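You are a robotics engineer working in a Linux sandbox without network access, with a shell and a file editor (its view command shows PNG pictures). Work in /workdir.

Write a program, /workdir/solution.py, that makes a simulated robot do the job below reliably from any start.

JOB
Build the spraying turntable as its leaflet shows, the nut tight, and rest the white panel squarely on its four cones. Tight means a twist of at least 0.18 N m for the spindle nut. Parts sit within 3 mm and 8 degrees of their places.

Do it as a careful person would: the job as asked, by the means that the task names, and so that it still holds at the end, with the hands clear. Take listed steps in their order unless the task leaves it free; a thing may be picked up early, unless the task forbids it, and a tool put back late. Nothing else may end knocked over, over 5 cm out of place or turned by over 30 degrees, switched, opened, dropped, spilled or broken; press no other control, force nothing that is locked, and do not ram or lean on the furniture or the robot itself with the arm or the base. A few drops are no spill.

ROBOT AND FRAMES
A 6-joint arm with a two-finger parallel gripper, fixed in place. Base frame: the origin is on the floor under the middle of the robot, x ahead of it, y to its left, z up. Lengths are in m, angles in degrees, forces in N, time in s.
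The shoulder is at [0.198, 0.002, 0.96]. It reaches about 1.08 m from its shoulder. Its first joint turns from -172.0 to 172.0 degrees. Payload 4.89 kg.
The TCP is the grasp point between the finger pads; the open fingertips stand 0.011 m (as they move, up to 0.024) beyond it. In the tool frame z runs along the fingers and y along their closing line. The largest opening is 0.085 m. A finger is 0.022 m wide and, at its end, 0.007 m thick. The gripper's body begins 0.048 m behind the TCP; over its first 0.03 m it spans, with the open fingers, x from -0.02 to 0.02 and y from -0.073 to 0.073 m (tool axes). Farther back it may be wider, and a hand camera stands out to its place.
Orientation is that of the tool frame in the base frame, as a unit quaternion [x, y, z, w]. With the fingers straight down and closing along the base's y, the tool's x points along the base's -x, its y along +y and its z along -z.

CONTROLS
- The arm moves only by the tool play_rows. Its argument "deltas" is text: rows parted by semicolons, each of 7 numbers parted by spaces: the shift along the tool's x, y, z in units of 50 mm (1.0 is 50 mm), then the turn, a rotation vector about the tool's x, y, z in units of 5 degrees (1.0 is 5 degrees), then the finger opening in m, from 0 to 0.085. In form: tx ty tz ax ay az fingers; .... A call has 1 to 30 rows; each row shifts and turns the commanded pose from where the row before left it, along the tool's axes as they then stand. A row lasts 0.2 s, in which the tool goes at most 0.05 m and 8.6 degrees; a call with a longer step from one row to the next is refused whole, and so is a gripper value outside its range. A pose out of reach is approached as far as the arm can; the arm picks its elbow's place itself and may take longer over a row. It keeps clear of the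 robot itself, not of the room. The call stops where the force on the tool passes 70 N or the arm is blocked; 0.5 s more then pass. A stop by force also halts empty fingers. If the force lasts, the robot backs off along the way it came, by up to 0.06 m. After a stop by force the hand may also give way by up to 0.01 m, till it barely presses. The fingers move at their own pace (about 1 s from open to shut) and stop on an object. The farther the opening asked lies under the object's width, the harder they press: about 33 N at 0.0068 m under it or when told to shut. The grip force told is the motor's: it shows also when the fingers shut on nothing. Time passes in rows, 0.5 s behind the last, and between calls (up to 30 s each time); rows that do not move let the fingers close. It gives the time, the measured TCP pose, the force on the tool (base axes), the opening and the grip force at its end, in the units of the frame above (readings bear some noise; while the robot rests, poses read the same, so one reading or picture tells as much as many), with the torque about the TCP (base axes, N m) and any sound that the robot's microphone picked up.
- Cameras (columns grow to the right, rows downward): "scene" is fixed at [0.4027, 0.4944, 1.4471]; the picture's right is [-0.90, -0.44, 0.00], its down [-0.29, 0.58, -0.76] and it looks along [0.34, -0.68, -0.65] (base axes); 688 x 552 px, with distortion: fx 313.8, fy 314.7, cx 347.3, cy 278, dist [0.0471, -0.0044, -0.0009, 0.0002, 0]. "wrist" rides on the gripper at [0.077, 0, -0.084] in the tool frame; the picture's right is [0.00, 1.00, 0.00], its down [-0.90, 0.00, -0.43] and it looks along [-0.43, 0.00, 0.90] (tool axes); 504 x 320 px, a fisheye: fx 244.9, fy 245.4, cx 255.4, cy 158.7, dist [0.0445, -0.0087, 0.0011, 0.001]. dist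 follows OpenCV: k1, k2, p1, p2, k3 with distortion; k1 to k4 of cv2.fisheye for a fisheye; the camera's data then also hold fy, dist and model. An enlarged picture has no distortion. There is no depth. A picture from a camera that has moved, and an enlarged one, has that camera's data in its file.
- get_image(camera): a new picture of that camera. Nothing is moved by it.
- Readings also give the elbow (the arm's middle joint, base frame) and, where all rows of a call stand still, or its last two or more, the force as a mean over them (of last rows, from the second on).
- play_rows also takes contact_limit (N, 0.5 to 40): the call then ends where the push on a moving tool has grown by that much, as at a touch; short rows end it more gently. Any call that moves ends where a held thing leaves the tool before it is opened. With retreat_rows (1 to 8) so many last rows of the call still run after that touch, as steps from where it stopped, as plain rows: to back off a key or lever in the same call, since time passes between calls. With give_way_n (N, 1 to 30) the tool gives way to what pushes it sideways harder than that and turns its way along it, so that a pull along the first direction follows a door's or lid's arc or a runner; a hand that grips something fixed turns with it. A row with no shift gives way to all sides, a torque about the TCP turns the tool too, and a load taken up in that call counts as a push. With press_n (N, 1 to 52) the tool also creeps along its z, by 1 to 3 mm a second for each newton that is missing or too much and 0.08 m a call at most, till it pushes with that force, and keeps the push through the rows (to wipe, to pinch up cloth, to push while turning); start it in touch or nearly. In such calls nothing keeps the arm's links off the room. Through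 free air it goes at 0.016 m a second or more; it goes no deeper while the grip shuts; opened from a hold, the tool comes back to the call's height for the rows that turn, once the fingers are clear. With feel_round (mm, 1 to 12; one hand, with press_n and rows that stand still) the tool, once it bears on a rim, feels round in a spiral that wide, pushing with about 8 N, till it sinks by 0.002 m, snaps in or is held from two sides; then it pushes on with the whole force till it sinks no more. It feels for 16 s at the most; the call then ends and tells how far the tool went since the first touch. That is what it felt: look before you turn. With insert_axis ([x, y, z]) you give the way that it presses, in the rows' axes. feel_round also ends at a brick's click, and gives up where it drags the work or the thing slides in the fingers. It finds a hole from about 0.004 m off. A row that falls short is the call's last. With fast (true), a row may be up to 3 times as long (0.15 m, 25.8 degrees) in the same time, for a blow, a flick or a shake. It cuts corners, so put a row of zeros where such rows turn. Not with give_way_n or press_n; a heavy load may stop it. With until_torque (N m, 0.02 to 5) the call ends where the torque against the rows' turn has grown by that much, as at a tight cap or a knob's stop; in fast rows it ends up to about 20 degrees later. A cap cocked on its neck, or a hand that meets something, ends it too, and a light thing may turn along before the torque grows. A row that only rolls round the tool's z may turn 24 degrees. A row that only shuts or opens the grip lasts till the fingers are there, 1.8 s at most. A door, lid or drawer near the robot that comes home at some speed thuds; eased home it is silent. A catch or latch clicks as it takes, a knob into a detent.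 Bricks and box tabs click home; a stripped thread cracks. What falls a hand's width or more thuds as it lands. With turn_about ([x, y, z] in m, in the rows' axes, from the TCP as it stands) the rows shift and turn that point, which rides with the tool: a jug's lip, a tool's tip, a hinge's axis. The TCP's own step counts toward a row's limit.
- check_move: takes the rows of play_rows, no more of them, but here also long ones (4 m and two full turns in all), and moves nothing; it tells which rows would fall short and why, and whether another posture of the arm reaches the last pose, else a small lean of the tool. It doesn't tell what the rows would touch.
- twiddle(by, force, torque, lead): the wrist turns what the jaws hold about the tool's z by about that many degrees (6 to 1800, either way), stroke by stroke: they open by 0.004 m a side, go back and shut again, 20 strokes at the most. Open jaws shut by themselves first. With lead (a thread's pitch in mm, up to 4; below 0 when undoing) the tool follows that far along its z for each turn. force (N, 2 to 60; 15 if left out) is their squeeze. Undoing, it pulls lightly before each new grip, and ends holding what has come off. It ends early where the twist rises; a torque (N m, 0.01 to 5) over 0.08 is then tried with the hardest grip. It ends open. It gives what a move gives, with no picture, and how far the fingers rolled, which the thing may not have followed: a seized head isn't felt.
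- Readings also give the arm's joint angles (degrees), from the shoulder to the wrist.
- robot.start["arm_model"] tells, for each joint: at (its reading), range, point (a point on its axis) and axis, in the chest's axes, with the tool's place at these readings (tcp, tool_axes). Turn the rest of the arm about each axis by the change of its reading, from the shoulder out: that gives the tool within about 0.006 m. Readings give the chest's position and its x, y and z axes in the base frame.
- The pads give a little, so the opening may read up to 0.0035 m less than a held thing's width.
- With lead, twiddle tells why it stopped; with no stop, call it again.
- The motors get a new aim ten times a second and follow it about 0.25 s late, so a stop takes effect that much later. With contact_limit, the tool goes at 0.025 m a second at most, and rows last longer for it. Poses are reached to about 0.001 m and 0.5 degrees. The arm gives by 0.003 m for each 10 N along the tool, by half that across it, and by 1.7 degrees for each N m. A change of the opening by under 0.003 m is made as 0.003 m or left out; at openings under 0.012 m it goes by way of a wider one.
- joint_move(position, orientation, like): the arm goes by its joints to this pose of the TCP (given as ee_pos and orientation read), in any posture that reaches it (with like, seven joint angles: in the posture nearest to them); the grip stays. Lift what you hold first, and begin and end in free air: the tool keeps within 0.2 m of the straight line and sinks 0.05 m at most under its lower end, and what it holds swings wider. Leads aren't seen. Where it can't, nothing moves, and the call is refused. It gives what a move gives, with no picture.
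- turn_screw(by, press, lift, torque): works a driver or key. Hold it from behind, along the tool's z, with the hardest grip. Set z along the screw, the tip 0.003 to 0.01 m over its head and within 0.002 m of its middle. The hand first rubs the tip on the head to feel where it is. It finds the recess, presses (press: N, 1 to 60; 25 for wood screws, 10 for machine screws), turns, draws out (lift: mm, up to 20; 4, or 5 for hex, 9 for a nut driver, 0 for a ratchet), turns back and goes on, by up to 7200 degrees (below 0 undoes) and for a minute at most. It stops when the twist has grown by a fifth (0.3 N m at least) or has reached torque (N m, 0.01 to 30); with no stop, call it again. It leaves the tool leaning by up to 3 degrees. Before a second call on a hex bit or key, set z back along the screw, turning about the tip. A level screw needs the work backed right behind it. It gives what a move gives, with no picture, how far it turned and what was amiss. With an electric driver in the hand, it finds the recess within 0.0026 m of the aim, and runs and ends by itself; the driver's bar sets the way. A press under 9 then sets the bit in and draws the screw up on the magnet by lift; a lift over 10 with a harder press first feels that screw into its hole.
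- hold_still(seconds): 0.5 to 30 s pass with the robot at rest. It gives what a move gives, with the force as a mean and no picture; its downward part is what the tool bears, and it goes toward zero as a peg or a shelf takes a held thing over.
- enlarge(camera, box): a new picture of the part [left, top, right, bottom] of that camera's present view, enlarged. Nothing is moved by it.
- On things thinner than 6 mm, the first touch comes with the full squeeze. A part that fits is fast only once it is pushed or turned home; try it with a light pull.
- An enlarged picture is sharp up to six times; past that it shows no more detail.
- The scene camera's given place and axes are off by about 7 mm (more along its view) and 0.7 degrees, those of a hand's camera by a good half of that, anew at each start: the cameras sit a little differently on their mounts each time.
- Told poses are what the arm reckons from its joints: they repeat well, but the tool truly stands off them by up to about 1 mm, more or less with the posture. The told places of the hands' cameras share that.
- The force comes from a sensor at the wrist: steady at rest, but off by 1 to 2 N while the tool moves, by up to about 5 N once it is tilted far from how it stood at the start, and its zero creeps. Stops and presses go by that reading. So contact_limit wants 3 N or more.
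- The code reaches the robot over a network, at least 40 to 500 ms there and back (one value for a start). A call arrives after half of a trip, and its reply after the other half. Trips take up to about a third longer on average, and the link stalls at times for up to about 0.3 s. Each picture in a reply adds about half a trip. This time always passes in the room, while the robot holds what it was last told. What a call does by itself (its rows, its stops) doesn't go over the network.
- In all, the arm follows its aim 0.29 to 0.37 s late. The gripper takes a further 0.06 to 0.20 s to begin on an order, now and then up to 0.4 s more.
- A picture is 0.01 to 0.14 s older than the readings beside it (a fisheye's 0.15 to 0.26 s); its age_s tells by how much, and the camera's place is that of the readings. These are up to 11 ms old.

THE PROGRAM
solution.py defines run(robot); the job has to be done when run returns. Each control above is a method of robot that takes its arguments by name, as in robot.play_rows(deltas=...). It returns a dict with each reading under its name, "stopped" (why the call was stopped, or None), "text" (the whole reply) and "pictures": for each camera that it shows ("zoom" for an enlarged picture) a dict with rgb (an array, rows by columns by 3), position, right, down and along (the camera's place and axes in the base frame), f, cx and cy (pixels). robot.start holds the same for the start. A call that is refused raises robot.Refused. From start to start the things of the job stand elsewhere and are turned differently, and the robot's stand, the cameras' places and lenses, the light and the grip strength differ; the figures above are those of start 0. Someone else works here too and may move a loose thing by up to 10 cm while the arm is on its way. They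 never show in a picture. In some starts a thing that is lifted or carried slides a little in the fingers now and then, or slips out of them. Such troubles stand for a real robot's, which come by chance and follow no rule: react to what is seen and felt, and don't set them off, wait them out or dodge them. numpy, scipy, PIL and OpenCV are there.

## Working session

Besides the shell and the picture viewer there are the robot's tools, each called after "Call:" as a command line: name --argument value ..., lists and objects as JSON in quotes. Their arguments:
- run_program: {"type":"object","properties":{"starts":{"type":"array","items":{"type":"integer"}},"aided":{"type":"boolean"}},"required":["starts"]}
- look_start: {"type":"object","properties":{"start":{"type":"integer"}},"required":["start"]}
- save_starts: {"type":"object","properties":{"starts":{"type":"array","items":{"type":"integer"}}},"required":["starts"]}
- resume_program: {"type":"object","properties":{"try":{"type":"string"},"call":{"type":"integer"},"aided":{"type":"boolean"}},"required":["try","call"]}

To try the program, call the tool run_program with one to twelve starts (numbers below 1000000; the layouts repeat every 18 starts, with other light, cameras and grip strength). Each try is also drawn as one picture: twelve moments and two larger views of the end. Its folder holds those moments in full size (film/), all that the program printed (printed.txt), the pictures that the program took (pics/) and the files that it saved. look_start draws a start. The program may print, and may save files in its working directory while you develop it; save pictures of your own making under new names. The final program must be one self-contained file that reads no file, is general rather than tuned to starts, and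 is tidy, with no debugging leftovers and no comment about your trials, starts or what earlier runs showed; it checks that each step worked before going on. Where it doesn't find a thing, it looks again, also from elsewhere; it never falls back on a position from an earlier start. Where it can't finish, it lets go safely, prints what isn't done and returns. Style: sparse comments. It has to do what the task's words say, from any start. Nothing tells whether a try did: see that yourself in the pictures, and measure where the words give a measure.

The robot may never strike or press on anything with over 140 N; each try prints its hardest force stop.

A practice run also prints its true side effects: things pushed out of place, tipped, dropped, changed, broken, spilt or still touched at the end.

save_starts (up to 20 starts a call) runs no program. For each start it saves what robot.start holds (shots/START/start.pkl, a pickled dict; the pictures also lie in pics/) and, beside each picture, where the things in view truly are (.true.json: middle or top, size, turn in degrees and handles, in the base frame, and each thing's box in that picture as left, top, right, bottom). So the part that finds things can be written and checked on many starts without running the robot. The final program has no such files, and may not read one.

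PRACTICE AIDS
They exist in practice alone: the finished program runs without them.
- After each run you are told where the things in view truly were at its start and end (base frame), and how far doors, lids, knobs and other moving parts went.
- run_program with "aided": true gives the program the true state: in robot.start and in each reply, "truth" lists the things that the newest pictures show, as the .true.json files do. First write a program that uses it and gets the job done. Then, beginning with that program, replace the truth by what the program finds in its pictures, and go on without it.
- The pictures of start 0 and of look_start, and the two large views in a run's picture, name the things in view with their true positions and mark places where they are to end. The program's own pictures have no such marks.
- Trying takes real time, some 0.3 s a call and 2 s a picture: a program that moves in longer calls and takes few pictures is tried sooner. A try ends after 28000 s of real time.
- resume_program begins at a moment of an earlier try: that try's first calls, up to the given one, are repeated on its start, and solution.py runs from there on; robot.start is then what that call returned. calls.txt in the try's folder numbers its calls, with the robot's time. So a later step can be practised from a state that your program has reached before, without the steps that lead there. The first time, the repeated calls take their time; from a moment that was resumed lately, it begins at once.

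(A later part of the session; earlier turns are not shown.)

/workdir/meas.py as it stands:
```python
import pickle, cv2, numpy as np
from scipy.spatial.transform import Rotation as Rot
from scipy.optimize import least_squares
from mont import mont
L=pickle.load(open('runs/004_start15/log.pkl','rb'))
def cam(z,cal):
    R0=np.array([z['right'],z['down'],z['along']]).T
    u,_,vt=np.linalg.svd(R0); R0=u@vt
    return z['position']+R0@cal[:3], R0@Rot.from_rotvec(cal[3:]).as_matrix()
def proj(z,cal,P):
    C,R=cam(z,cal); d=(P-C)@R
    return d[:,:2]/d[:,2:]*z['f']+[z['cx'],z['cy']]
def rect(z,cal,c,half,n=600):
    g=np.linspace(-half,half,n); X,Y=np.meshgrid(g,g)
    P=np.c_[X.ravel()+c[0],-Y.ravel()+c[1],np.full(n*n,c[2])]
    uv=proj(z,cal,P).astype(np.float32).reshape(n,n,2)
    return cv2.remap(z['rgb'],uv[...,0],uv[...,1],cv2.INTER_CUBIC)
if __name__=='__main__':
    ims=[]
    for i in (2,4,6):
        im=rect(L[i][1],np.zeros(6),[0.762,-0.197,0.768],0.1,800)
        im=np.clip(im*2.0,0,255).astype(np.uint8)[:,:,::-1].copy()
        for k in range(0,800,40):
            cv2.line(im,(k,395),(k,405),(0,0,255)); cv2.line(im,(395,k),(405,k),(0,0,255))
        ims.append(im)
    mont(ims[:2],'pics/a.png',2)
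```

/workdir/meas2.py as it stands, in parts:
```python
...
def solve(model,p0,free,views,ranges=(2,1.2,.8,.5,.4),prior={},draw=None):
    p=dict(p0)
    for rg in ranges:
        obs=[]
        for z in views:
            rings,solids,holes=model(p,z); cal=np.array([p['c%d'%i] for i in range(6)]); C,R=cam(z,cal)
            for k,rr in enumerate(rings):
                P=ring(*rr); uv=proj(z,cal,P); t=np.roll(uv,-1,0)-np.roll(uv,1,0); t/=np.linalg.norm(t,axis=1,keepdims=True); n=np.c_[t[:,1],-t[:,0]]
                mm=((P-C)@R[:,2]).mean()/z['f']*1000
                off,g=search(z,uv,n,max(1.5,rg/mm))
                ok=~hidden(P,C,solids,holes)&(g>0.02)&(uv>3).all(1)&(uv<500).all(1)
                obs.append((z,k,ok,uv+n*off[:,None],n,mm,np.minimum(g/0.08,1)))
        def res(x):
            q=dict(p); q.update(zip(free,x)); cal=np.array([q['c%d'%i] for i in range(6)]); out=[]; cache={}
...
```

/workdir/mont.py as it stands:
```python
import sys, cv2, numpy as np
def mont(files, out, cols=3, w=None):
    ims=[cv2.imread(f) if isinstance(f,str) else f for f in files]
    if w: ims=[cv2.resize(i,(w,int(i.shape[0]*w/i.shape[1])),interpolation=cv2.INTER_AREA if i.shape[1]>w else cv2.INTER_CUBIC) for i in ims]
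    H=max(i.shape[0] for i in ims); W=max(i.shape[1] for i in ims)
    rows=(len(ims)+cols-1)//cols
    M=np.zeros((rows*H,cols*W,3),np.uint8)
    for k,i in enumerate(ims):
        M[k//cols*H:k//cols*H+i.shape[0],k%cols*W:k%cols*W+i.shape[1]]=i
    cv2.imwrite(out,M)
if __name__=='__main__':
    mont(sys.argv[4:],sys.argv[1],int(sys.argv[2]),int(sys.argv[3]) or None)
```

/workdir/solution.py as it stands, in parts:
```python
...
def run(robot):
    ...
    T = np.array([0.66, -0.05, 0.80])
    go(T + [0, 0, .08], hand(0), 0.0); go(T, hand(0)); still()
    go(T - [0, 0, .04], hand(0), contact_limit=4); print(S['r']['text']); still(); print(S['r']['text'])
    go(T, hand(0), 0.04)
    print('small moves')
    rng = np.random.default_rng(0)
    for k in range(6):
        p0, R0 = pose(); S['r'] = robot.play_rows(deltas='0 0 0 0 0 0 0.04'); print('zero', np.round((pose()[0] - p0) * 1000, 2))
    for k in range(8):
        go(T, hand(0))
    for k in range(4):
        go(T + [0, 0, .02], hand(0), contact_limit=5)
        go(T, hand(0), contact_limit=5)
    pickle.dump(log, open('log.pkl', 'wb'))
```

View /workdir/pics/a.png

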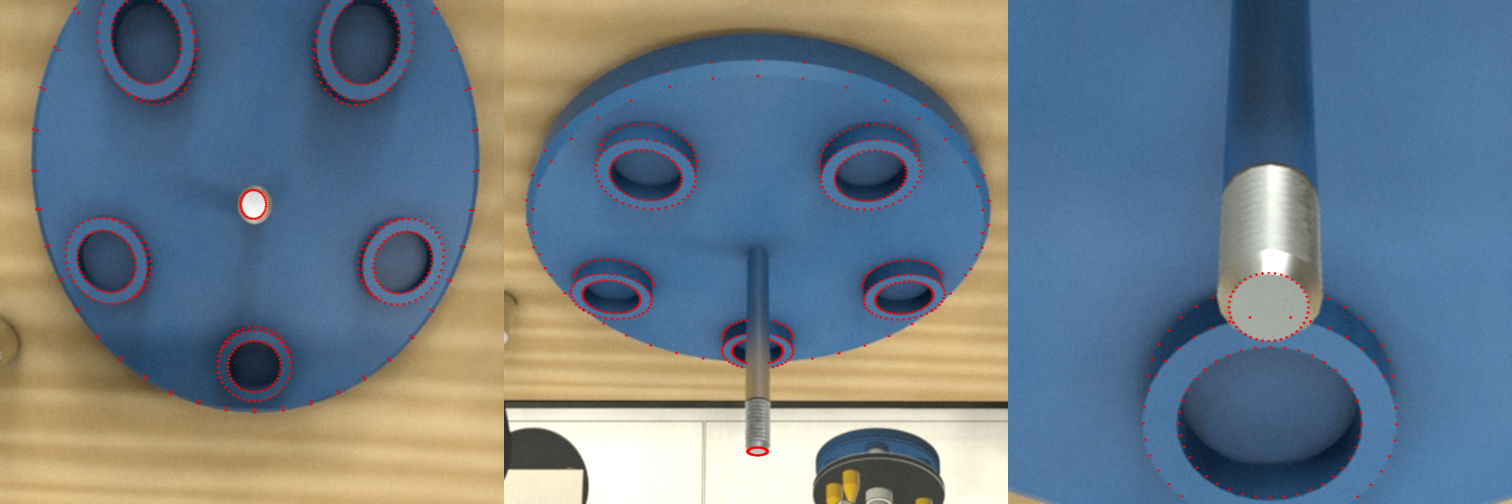

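```bash
cd /workdir; python3 - <<'EOF'
s=open('meas.py').read()
s=s.replace("Rot.from_rotvec(cal[3:])","Rot.from_rotvec(cal[3:6])").replace("return d[:,:2]/d[:,2:]*z['f']+[z['cx'],z['cy']]","return d[:,:2]/d[:,2:]*z['f']*(1+cal[6])+[z['cx']+cal[7]*1000,z['cy']+cal[7]*1000]")
open('meas.py','w').write(s)
s=open('meas2.py').read().replace("range(6)","range(8)")
open('meas2.py','w').write(s)
EOF
cat > meas3.py <<'EOF'
from meas2 import *
p=pickle.load(open('p2.pkl','rb'))
p.update(z=.7493,rs=.060,h1=.013,h2=.016,h3=.023,R=.085,R2=.082,ri=.0112,ro=.0155,hs=.092,rt=.003,c6=0,c7=0)
V=[L[i][1] for i in range(11)]; c=['c%d'%i for i in range(8)]
p,ims=solve(base,p,['x','y','z','a']+c[:6],V,(.8,.6,.6))
p1,ims=solve(base,p,['x','y','z','a']+c,V,(.8,.6,.6))
for v in V: solve(base,p,['x','y','z','a'],[v],(.8,.6))
cal={k:p[k] for k in c}
out=[]
def part(prof,holes_,idx,xy,free,rg=(2,1.2,.8,.5),fix='z'):
    q=dict(x=xy[0],y=xy[1],z=.7493,**cal)
    for i,(r,z) in enumerate(prof+holes_): q['r%d'%i]=r/1e3; q['h%d'%i]=z/1e3
    n=len(prof)
    def model(p,z=None):
        x,y,z0=p['x'],p['y'],p['z']
        rings=[(x,y,z0+p['h%d'%i],p['r%d'%i]) for i in range(n+len(holes_))]
        solids=[(x,y,z0+p['h%d'%i],z0+p['h%d'%(i+1)],p['r%d'%i],p['r%d'%(i+1)]) for i in range(n-1) if prof[i+1][1]>prof[i][1]]
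        holes=[(x,y,z0,z0+p['h%d'%i],p['r%d'%i]) for i in range(n,n+len(holes_))]
        return rings,solids,holes
    V=[L[i][1] for i in idx]
    q,_=solve(model,q,['x','y','z'],V,rg)
    q,ims=solve(model,q,['x','y']+free,V,(.8,.6,.4,.3))
    out.extend(ims[:1])
print('caster'); part([(11,0),(11,18),(8.5,21)],[(6.2,21)],(11,12),(.691,-.438),['h0','r1','h1','r2','h2','r3'])
print('cone'); part([(11,0),(11,22),(2,50)],[],(13,14),(.757,-.482),['r0','r1','h1','r2','h2'])
print('nut'); part([(15,4),(15,14)],[(4.3,14)],(15,16),(.736,-.078),['h0','r1','h1','r2','h2'])
print('bush'); part([(17,0),(17,4),(9,4),(9,52)],[(4.5,52)],(17,18),(.841,-.050),['r0','r1','h1','r3','h3','r4','h4'])
print('collar'); part([(14,0),(14,8)],[(4.5,8)],(19,20),(.598,-.064),['h0','r1','h1','r2','h2'])
print('platter'); part([(90,0),(90,6),(18,6),(18,25)],[(9.4,25)],(21,22,23,24),(.751,.134),['h1','r1','r3','h3','r4'],(3,2,1))
mont(out+[cv2.convertScaleAbs(L[i][1]['rgb'][:,:,::-1],alpha=2) for i in (23,24)],'pics/a.png',4)
EOF
time python3 meas3.py | sed 's/np.float64//g'
```

```text
med 0.124 {'x': (762.99), 'y': (-198.16), 'z': (749.24), 'a': (-1.03), 'c0': (0.21), 'c1': (0.77), 'c2': (5.2), 'c3': (2.66), 'c4': (-5.07), 'c5': (-1.47)}
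med 0.12 {'x': (762.99), 'y': (-198.16), 'z': (749.22), 'a': (-0.73), 'c0': (-0.05), 'c1': (0.49), 'c2': (5.58), 'c3': (2.83), 'c4': (-5.28), 'c5': (-1.59), 'c6': (-1.71), 'c7': (-0.82)}
med 0.064 {'x': (763.24), 'y': (-198.26), 'z': (749.02), 'a': (-0.77)}
med 0.058 {'x': (762.95), 'y': (-198.05), 'z': (749.26), 'a': (-1.68)}
med 0.07 {'x': (762.81), 'y': (-198.18), 'z': (749.18), 'a': (-0.37)}
med 0.08 {'x': (762.92), 'y': (-198.03), 'z': (749.59), 'a': (-0.77)}
med 0.08 {'x': (762.96), 'y': (-198.13), 'z': (749.04), 'a': (-0.98)}
med 0.055 {'x': (763.04), 'y': (-197.96), 'z': (749.27), 'a': (-0.54)}
med 0.082 {'x': (763.0), 'y': (-198.21), 'z': (748.8), 'a': (-0.37)}
med 0.061 {'x': (763.27), 'y': (-198.54), 'z': (748.97), 'a': (0.74)}
med 0.074 {'x': (762.87), 'y': (-198.23), 'z': (748.78), 'a': (-1.37)}
med 0.084 {'x': (762.9), 'y': (-198.11), 'z': (749.43), 'a': (-1.67)}
med 0.032 {'x': (762.82), 'y': (-198.05), 'z': (749.8), 'a': (-4.18)}
caster
med 0.089 {'x': (692.39), 'y': (-437.91), 'z': (748.87)}
med 0.033 {'x': (692.34), 'y': (-437.92), 'h0': (0.78), 'r1': (11.02), 'h1': (18.22), 'r2': (8.51), 'h2': (20.81), 'r3': (6.47)}
cone
med 0.043 {'x': (758.02), 'y': (-482.0), 'z': (749.37)}
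med 0.041 {'x': (758.06), 'y': (-482.0), 'r0': (11.02), 'r1': (11.1), 'h1': (21.36), 'r2': (1.99), 'h2': (49.95)}
nut
med 0.035 {'x': (737.08), 'y': (-77.98), 'z': (749.31)}
med 0.024 {'x': (737.07), 'y': (-77.99), 'h0': (4.91), 'r1': (15.01), 'h1': (13.96), 'r2': (4.28), 'h2': (14.05)}
bush
med 0.056 {'x': (842.29), 'y': (-50.07), 'z': (749.24)}
med 0.04 {'x': (842.31), 'y': (-50.08), 'r0': (17.03), 'r1': (17.07), 'h1': (3.95), 'r3': (9.03), 'h3': (51.98), 'r4': (4.46), 'h4': (52.01)}
collar
med 0.033 {'x': (598.84), 'y': (-64.01), 'z': (749.58)}
med 0.017 {'x': (598.82), 'y': (-64.01), 'h0': (0.05), 'r1': (14.01), 'h1': (7.99), 'r2': (4.46), 'h2': (8.05)}
platter
med 0.224 {'x': (752.02), 'y': (133.9), 'z': (751.83)}
med 0.112 {'x': (752.1), 'y': (133.88), 'h1': (6.27), 'r1': (89.86), 'r3': (18.34), 'h3': (22.44), 'r4': (9.15)}
real	0m13.177s
user	0m15.632s
sys	0m0.529s
```

View /workdir/pics/a.png

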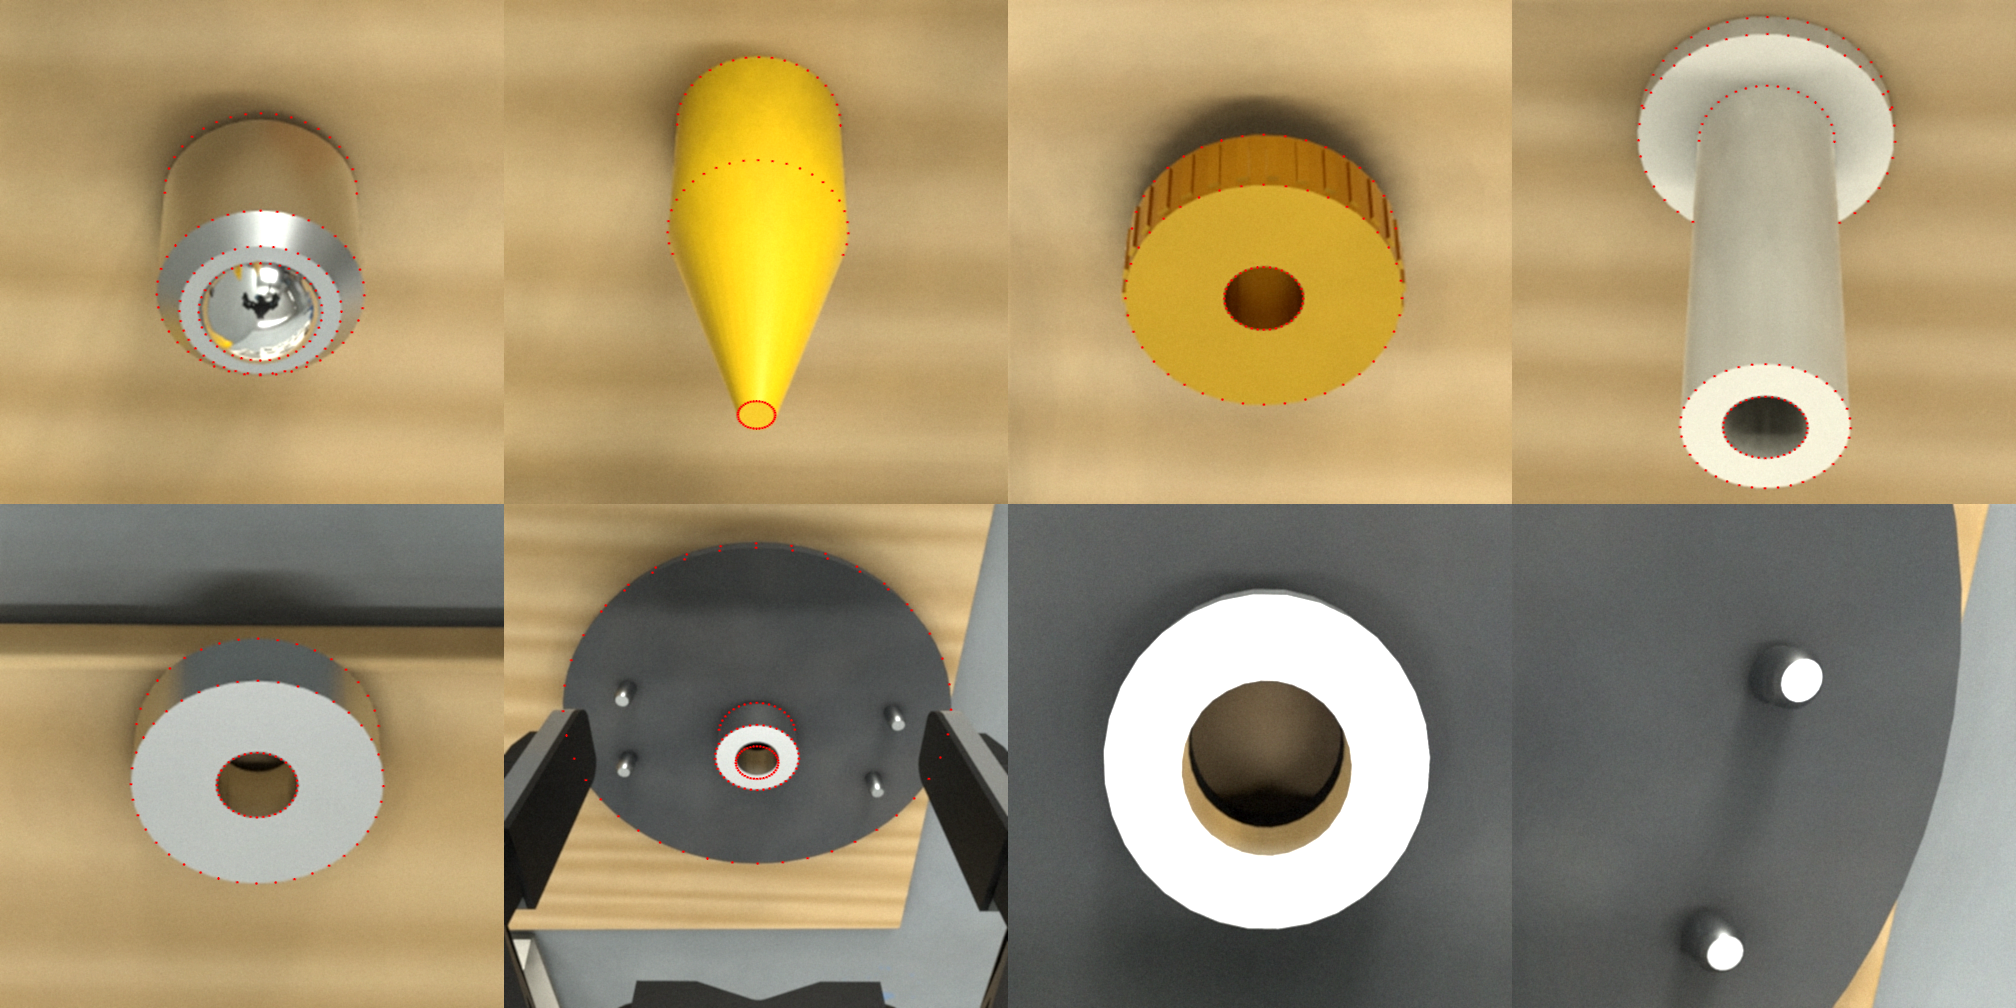

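```bash
cd /workdir; cat > meas4.py <<'EOF'
from meas2 import *
p=pickle.load(open('p2.pkl','rb'))
p.update(z=.7493,rs=.060,h1=.013,h2=.016,h3=.023,R=.085,R2=.082,ri=.0112,ro=.0155,hs=.092,rt=.003,c6=0,c7=-.0005)
V=[L[i][1] for i in range(11)]; c=['c%d'%i for i in range(8)]
p,ims=solve(base,p,['x','y','z','a']+c[:6],V,(.8,.6))
cal={k:p[k] for k in c}
def pl(p,z=None):
    x,y,z0=p['x'],p['y'],p['z']; c,s=np.cos(p['a']),np.sin(p['a'])
    S=[(x+i*p['px']*c-j*p['py']*s,y+i*p['px']*s+j*p['py']*c) for i in(-1,1) for j in(-1,1)]
    return [(x,y,z0+p['h1'],p['R']),(x,y,z0+p['h2'],p['r2']),(x,y,z0+p['h2'],p['r3'])]+[(*q,z0+p['hp'],p['rp']) for q in S],[],[]
q=dict(x=.7521,y=.1339,z=.7495,a=np.radians(-96),px=.06,py=.02,h1=.006,R=.09,h2=.022,r2=.018,r3=.0094,hp=.016,rp=.0022,**cal)
V=[L[i][1] for i in (21,22,23,24)]
cl=np.array([cal[k] for k in c])
def tri(obs):
    A=0;b=0
    for z,uv in obs:
        C,R=cam(z,cl); d=R@np.r_[(np.array(uv)-[z['cx'],z['cy']])/z['f'],1]; d/=np.linalg.norm(d); M=np.eye(3)-np.outer(d,d); A=A+M; b=b+M@C
    return np.linalg.solve(A,b)
for a,b in(((394,217),(289,176)),((373,286),(213,447))):
    P=tri([(V[0],a),(V[3],b)]); print(Rot.from_euler('z',96,degrees=True).apply(P-[.7521,.1339,.7495])*1000)
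q.update(px=abs(Rot.from_euler('z',96,degrees=True).apply(P-[.7521,.1339,.7495])[0]),py=abs(Rot.from_euler('z',96,degrees=True).apply(P-[.7521,.1339,.7495])[1]),hp=P[2]-.7495)
q,ims=solve(pl,q,['x','y','a','px','py','hp','rp','h1','h2','r2','r3'],V,(1.5,1,.8,.5,.4))
mont(ims,'pics/a.png',4)
EOF
time python3 meas4.py | sed 's/np.float64//g'
python3 -c "
import json,numpy as np
md=[]
for i in range(18):
    t=[x for x in json.load(open(f'shots/{i}/pics/000_scene.true.json'))['things'] if 'turntable' not in x['name']]
    d=sorted([(round(float(np.hypot(x['centre'][0]-.06,x['centre'][1])),3),x['name'].split()[-1]) for x in t])
    s=[x for x in t if x['size'][0]<.1]
    m=min(np.hypot(a['centre'][0]-b['centre'][0],a['centre'][1]-b['centre'][1]) for a in s for b in s if a is not b)
    print(i,d[0],d[-3:],round(m,3),set(x['tilt'] for x in t))
"
```

```text
med 0.122 {'x': (762.99), 'y': (-198.16), 'z': (749.22), 'a': (-0.86), 'c0': (0.07), 'c1': (0.6), 'c2': (5.24), 'c3': (2.79), 'c4': (-5.27), 'c5': (-1.56)}
[-61.21905589 -19.38374869  15.33371887]
[-60.35106485  20.83120914  16.5345969 ]
med 0.105 {'x': (752.24), 'y': (133.93), 'a': (-1683.09), 'px': (60.05), 'py': (20.05), 'hp': (18.52), 'rp': (2.89), 'h1': (8.37), 'h2': (24.65), 'r2': (18.27), 'r3': (9.14)}
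0 (0.431, 'bush') [(0.74, 'caster'), (0.863, 'caster'), (0.873, 'panel')] 0.06 {0}
1 (0.454, 'caster') [(0.7, 'caster'), (0.784, 'caster'), (0.855, 'panel')] 0.045 {0}
2 (0.42, 'nut') [(0.749, 'cone'), (0.797, 'caster'), (0.804, 'panel')] 0.058 {0}
3 (0.43, 'caster') [(0.673, 'cone'), (0.764, 'cone'), (0.814, 'panel')] 0.043 {0, 36}
4 (0.482, 'bush') [(0.738, 'caster'), (0.796, 'cone'), (0.815, 'panel')] 0.043 {0}
5 (0.545, 'caster') [(0.76, 'platter'), (0.803, 'cone'), (0.844, 'panel')] 0.048 {0}
6 (0.509, 'bush') [(0.834, 'caster'), (0.86, 'panel'), (0.913, 'cone')] 0.045 {0}
7 (0.521, 'nut') [(0.776, 'caster'), (0.837, 'panel'), (0.856, 'cone')] 0.047 {0}
8 (0.551, 'bush') [(0.886, 'panel'), (0.909, 'caster'), (0.966, 'caster')] 0.048 {0}
9 (0.37, 'nut') [(0.662, 'caster'), (0.73, 'cone'), (0.789, 'panel')] 0.051 {0, 46}
10 (0.377, 'collar') [(0.62, 'caster'), (0.656, 'caster'), (0.735, 'panel')] 0.049 {0, 38}
11 (0.455, 'cone') [(0.735, 'caster'), (0.765, 'panel'), (0.799, 'cone')] 0.049 {0}
12 (0.534, 'nut') [(0.828, 'caster'), (0.833, 'cone'), (0.934, 'panel')] 0.052 {0}
13 (0.394, 'nut') [(0.752, 'caster'), (0.804, 'panel'), (0.832, 'caster')] 0.039 {0}
14 (0.426, 'collar') [(0.664, 'caster'), (0.698, 'panel'), (0.779, 'caster')] 0.051 {0}
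15 (0.542, 'collar') [(0.847, 'cone'), (0.904, 'panel'), (0.938, 'cone')] 0.053 {0}
16 (0.502, 'caster') [(0.712, 'platter'), (0.73, 'cone'), (0.797, 'panel')] 0.048 {0, 90}
17 (0.403, 'bush') [(0.647, 'caster'), (0.686, 'panel'), (0.749, 'caster')] 0.055 {0}
real	0m5.048s
user	0m6.844s
sys	0m0.511s
```

View /workdir/pics/a.png

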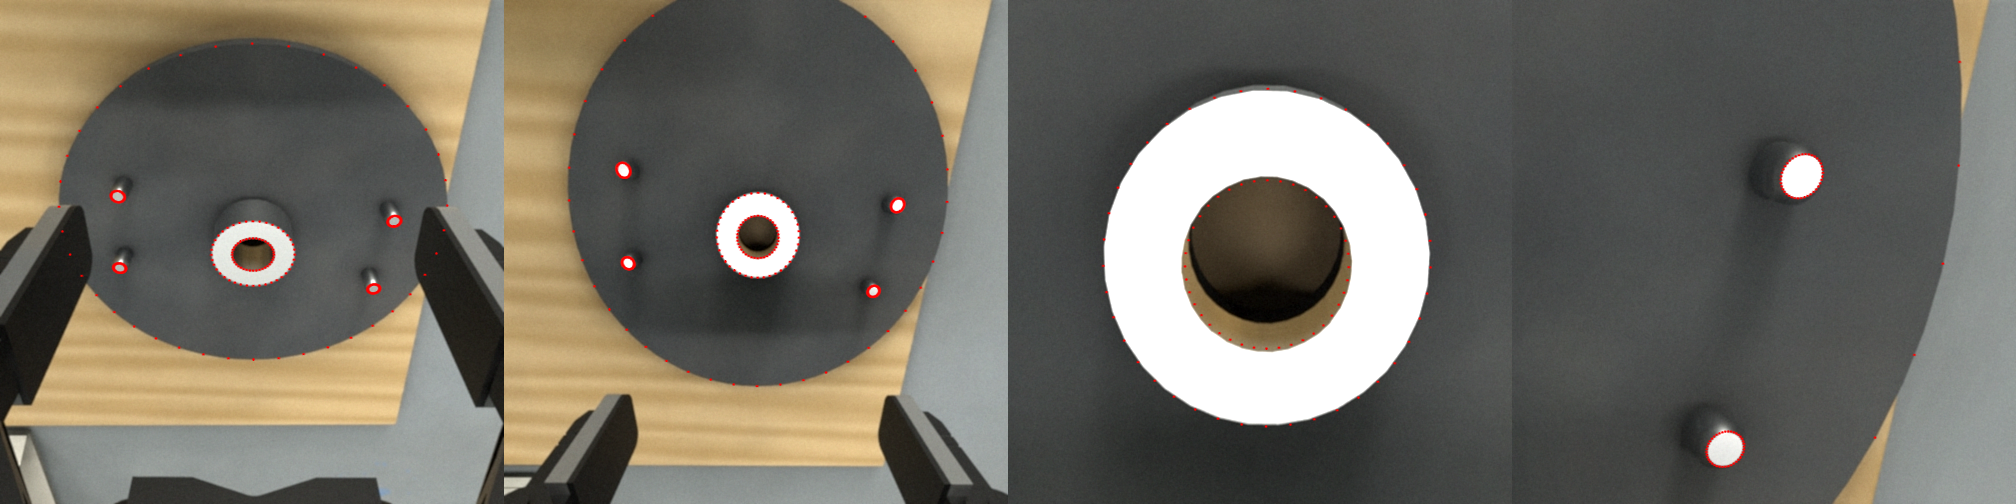

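```bash
cd /workdir; python3 -c "
import json,numpy as np,cv2
from mont import mont
ims=[]
for i in range(18):
    t=json.load(open(f'shots/{i}/pics/000_scene.true.json'))['things']
    for x in t:
        if x['tilt'] or (abs(x['foot_top_z'][0]-.749)>.0005 and 'board' not in x['name']):
            print(i,x); b=x['box']; im=cv2.imread(f'shots/{i}/pics/000_scene.png'); cx,cy=(b[0]+b[2])//2,(b[1]+b[3])//2
            ims.append(cv2.resize(im[cy-25:cy+25,cx-25:cx+25],None,fx=7,fy=7,interpolation=cv2.INTER_CUBIC))
mont(ims,'pics/a.png',4)
"; sed -i 's/r3=.0094/r3=.0098/; s/h2=.022/h2=.025/; s/h1=.006/h1=.008/' meas4.py; python3 - <<'EOF' | sed 's/np.float64//g'
import os; os.chdir('/workdir'); import sys; sys.path.insert(0,'.')
exec(open('meas4.py').read().replace("mont(ims,'pics/a.png',4)",""))
q.update(r3=.0095,h2=.025,r2=.018)
for v in V: solve(pl,q,['x','y','z','r3','r2'],[v],(.8,.5,.4))
EOF
```

```text
3 {'name': 'spindle nut', 'centre': [0.477, 0.215, 0.75], 'size': [0.03, 0.03, 0.014], 'yaw': -105.0, 'tilt': 36, 'foot_top_z': [0.733, 0.767], 'box': [181, 274, 194, 288]}
9 {'name': 'spindle nut', 'centre': [0.43, 0.005, 0.751], 'size': [0.03, 0.03, 0.014], 'yaw': 106.0, 'tilt': 46, 'foot_top_z': [0.732, 0.77], 'box': [444, 363, 453, 374]}
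10 {'name': 'retaining collar', 'centre': [0.434, 0.045, 0.751], 'size': [0.028, 0.027, 0.008], 'yaw': 157.0, 'tilt': 38, 'foot_top_z': [0.737, 0.765], 'box': [410, 417, 422, 431]}
16 {'name': 'ball caster', 'centre': [0.52, -0.202, 0.751], 'size': [0.022, 0.022, 0.025], 'yaw': 88.0, 'tilt': 90, 'foot_top_z': [0.736, 0.766], 'box': [366, 357, 375, 366]}
med 0.122 {'x': (762.99), 'y': (-198.16), 'z': (749.22), 'a': (-0.86), 'c0': (0.07), 'c1': (0.6), 'c2': (5.24), 'c3': (2.79), 'c4': (-5.27), 'c5': (-1.56)}
[-61.21905589 -19.38374869  15.33371887]
[-60.35106485  20.83120914  16.5345969 ]
med 0.107 {'x': (752.24), 'y': (133.93), 'a': (-1683.08), 'px': (60.05), 'py': (20.05), 'hp': (18.53), 'rp': (2.89), 'h1': (8.37), 'h2': (24.66), 'r2': (18.27), 'r3': (9.14)}
med 0.09 {'x': (752.33), 'y': (133.94), 'z': (749.32), 'r3': (8.98), 'r2': (18.21)}
med 0.076 {'x': (752.19), 'y': (133.88), 'z': (749.68), 'r3': (9.09), 'r2': (18.4)}
med 0.056 {'x': (798.81), 'y': (134.28), 'z': (458.26), 'r3': (27.79), 'r2': (53.22)}
med 0.066 {'x': (752.34), 'y': (134.1), 'z': (749.06), 'r3': (9.5), 'r2': (18.0)}
```

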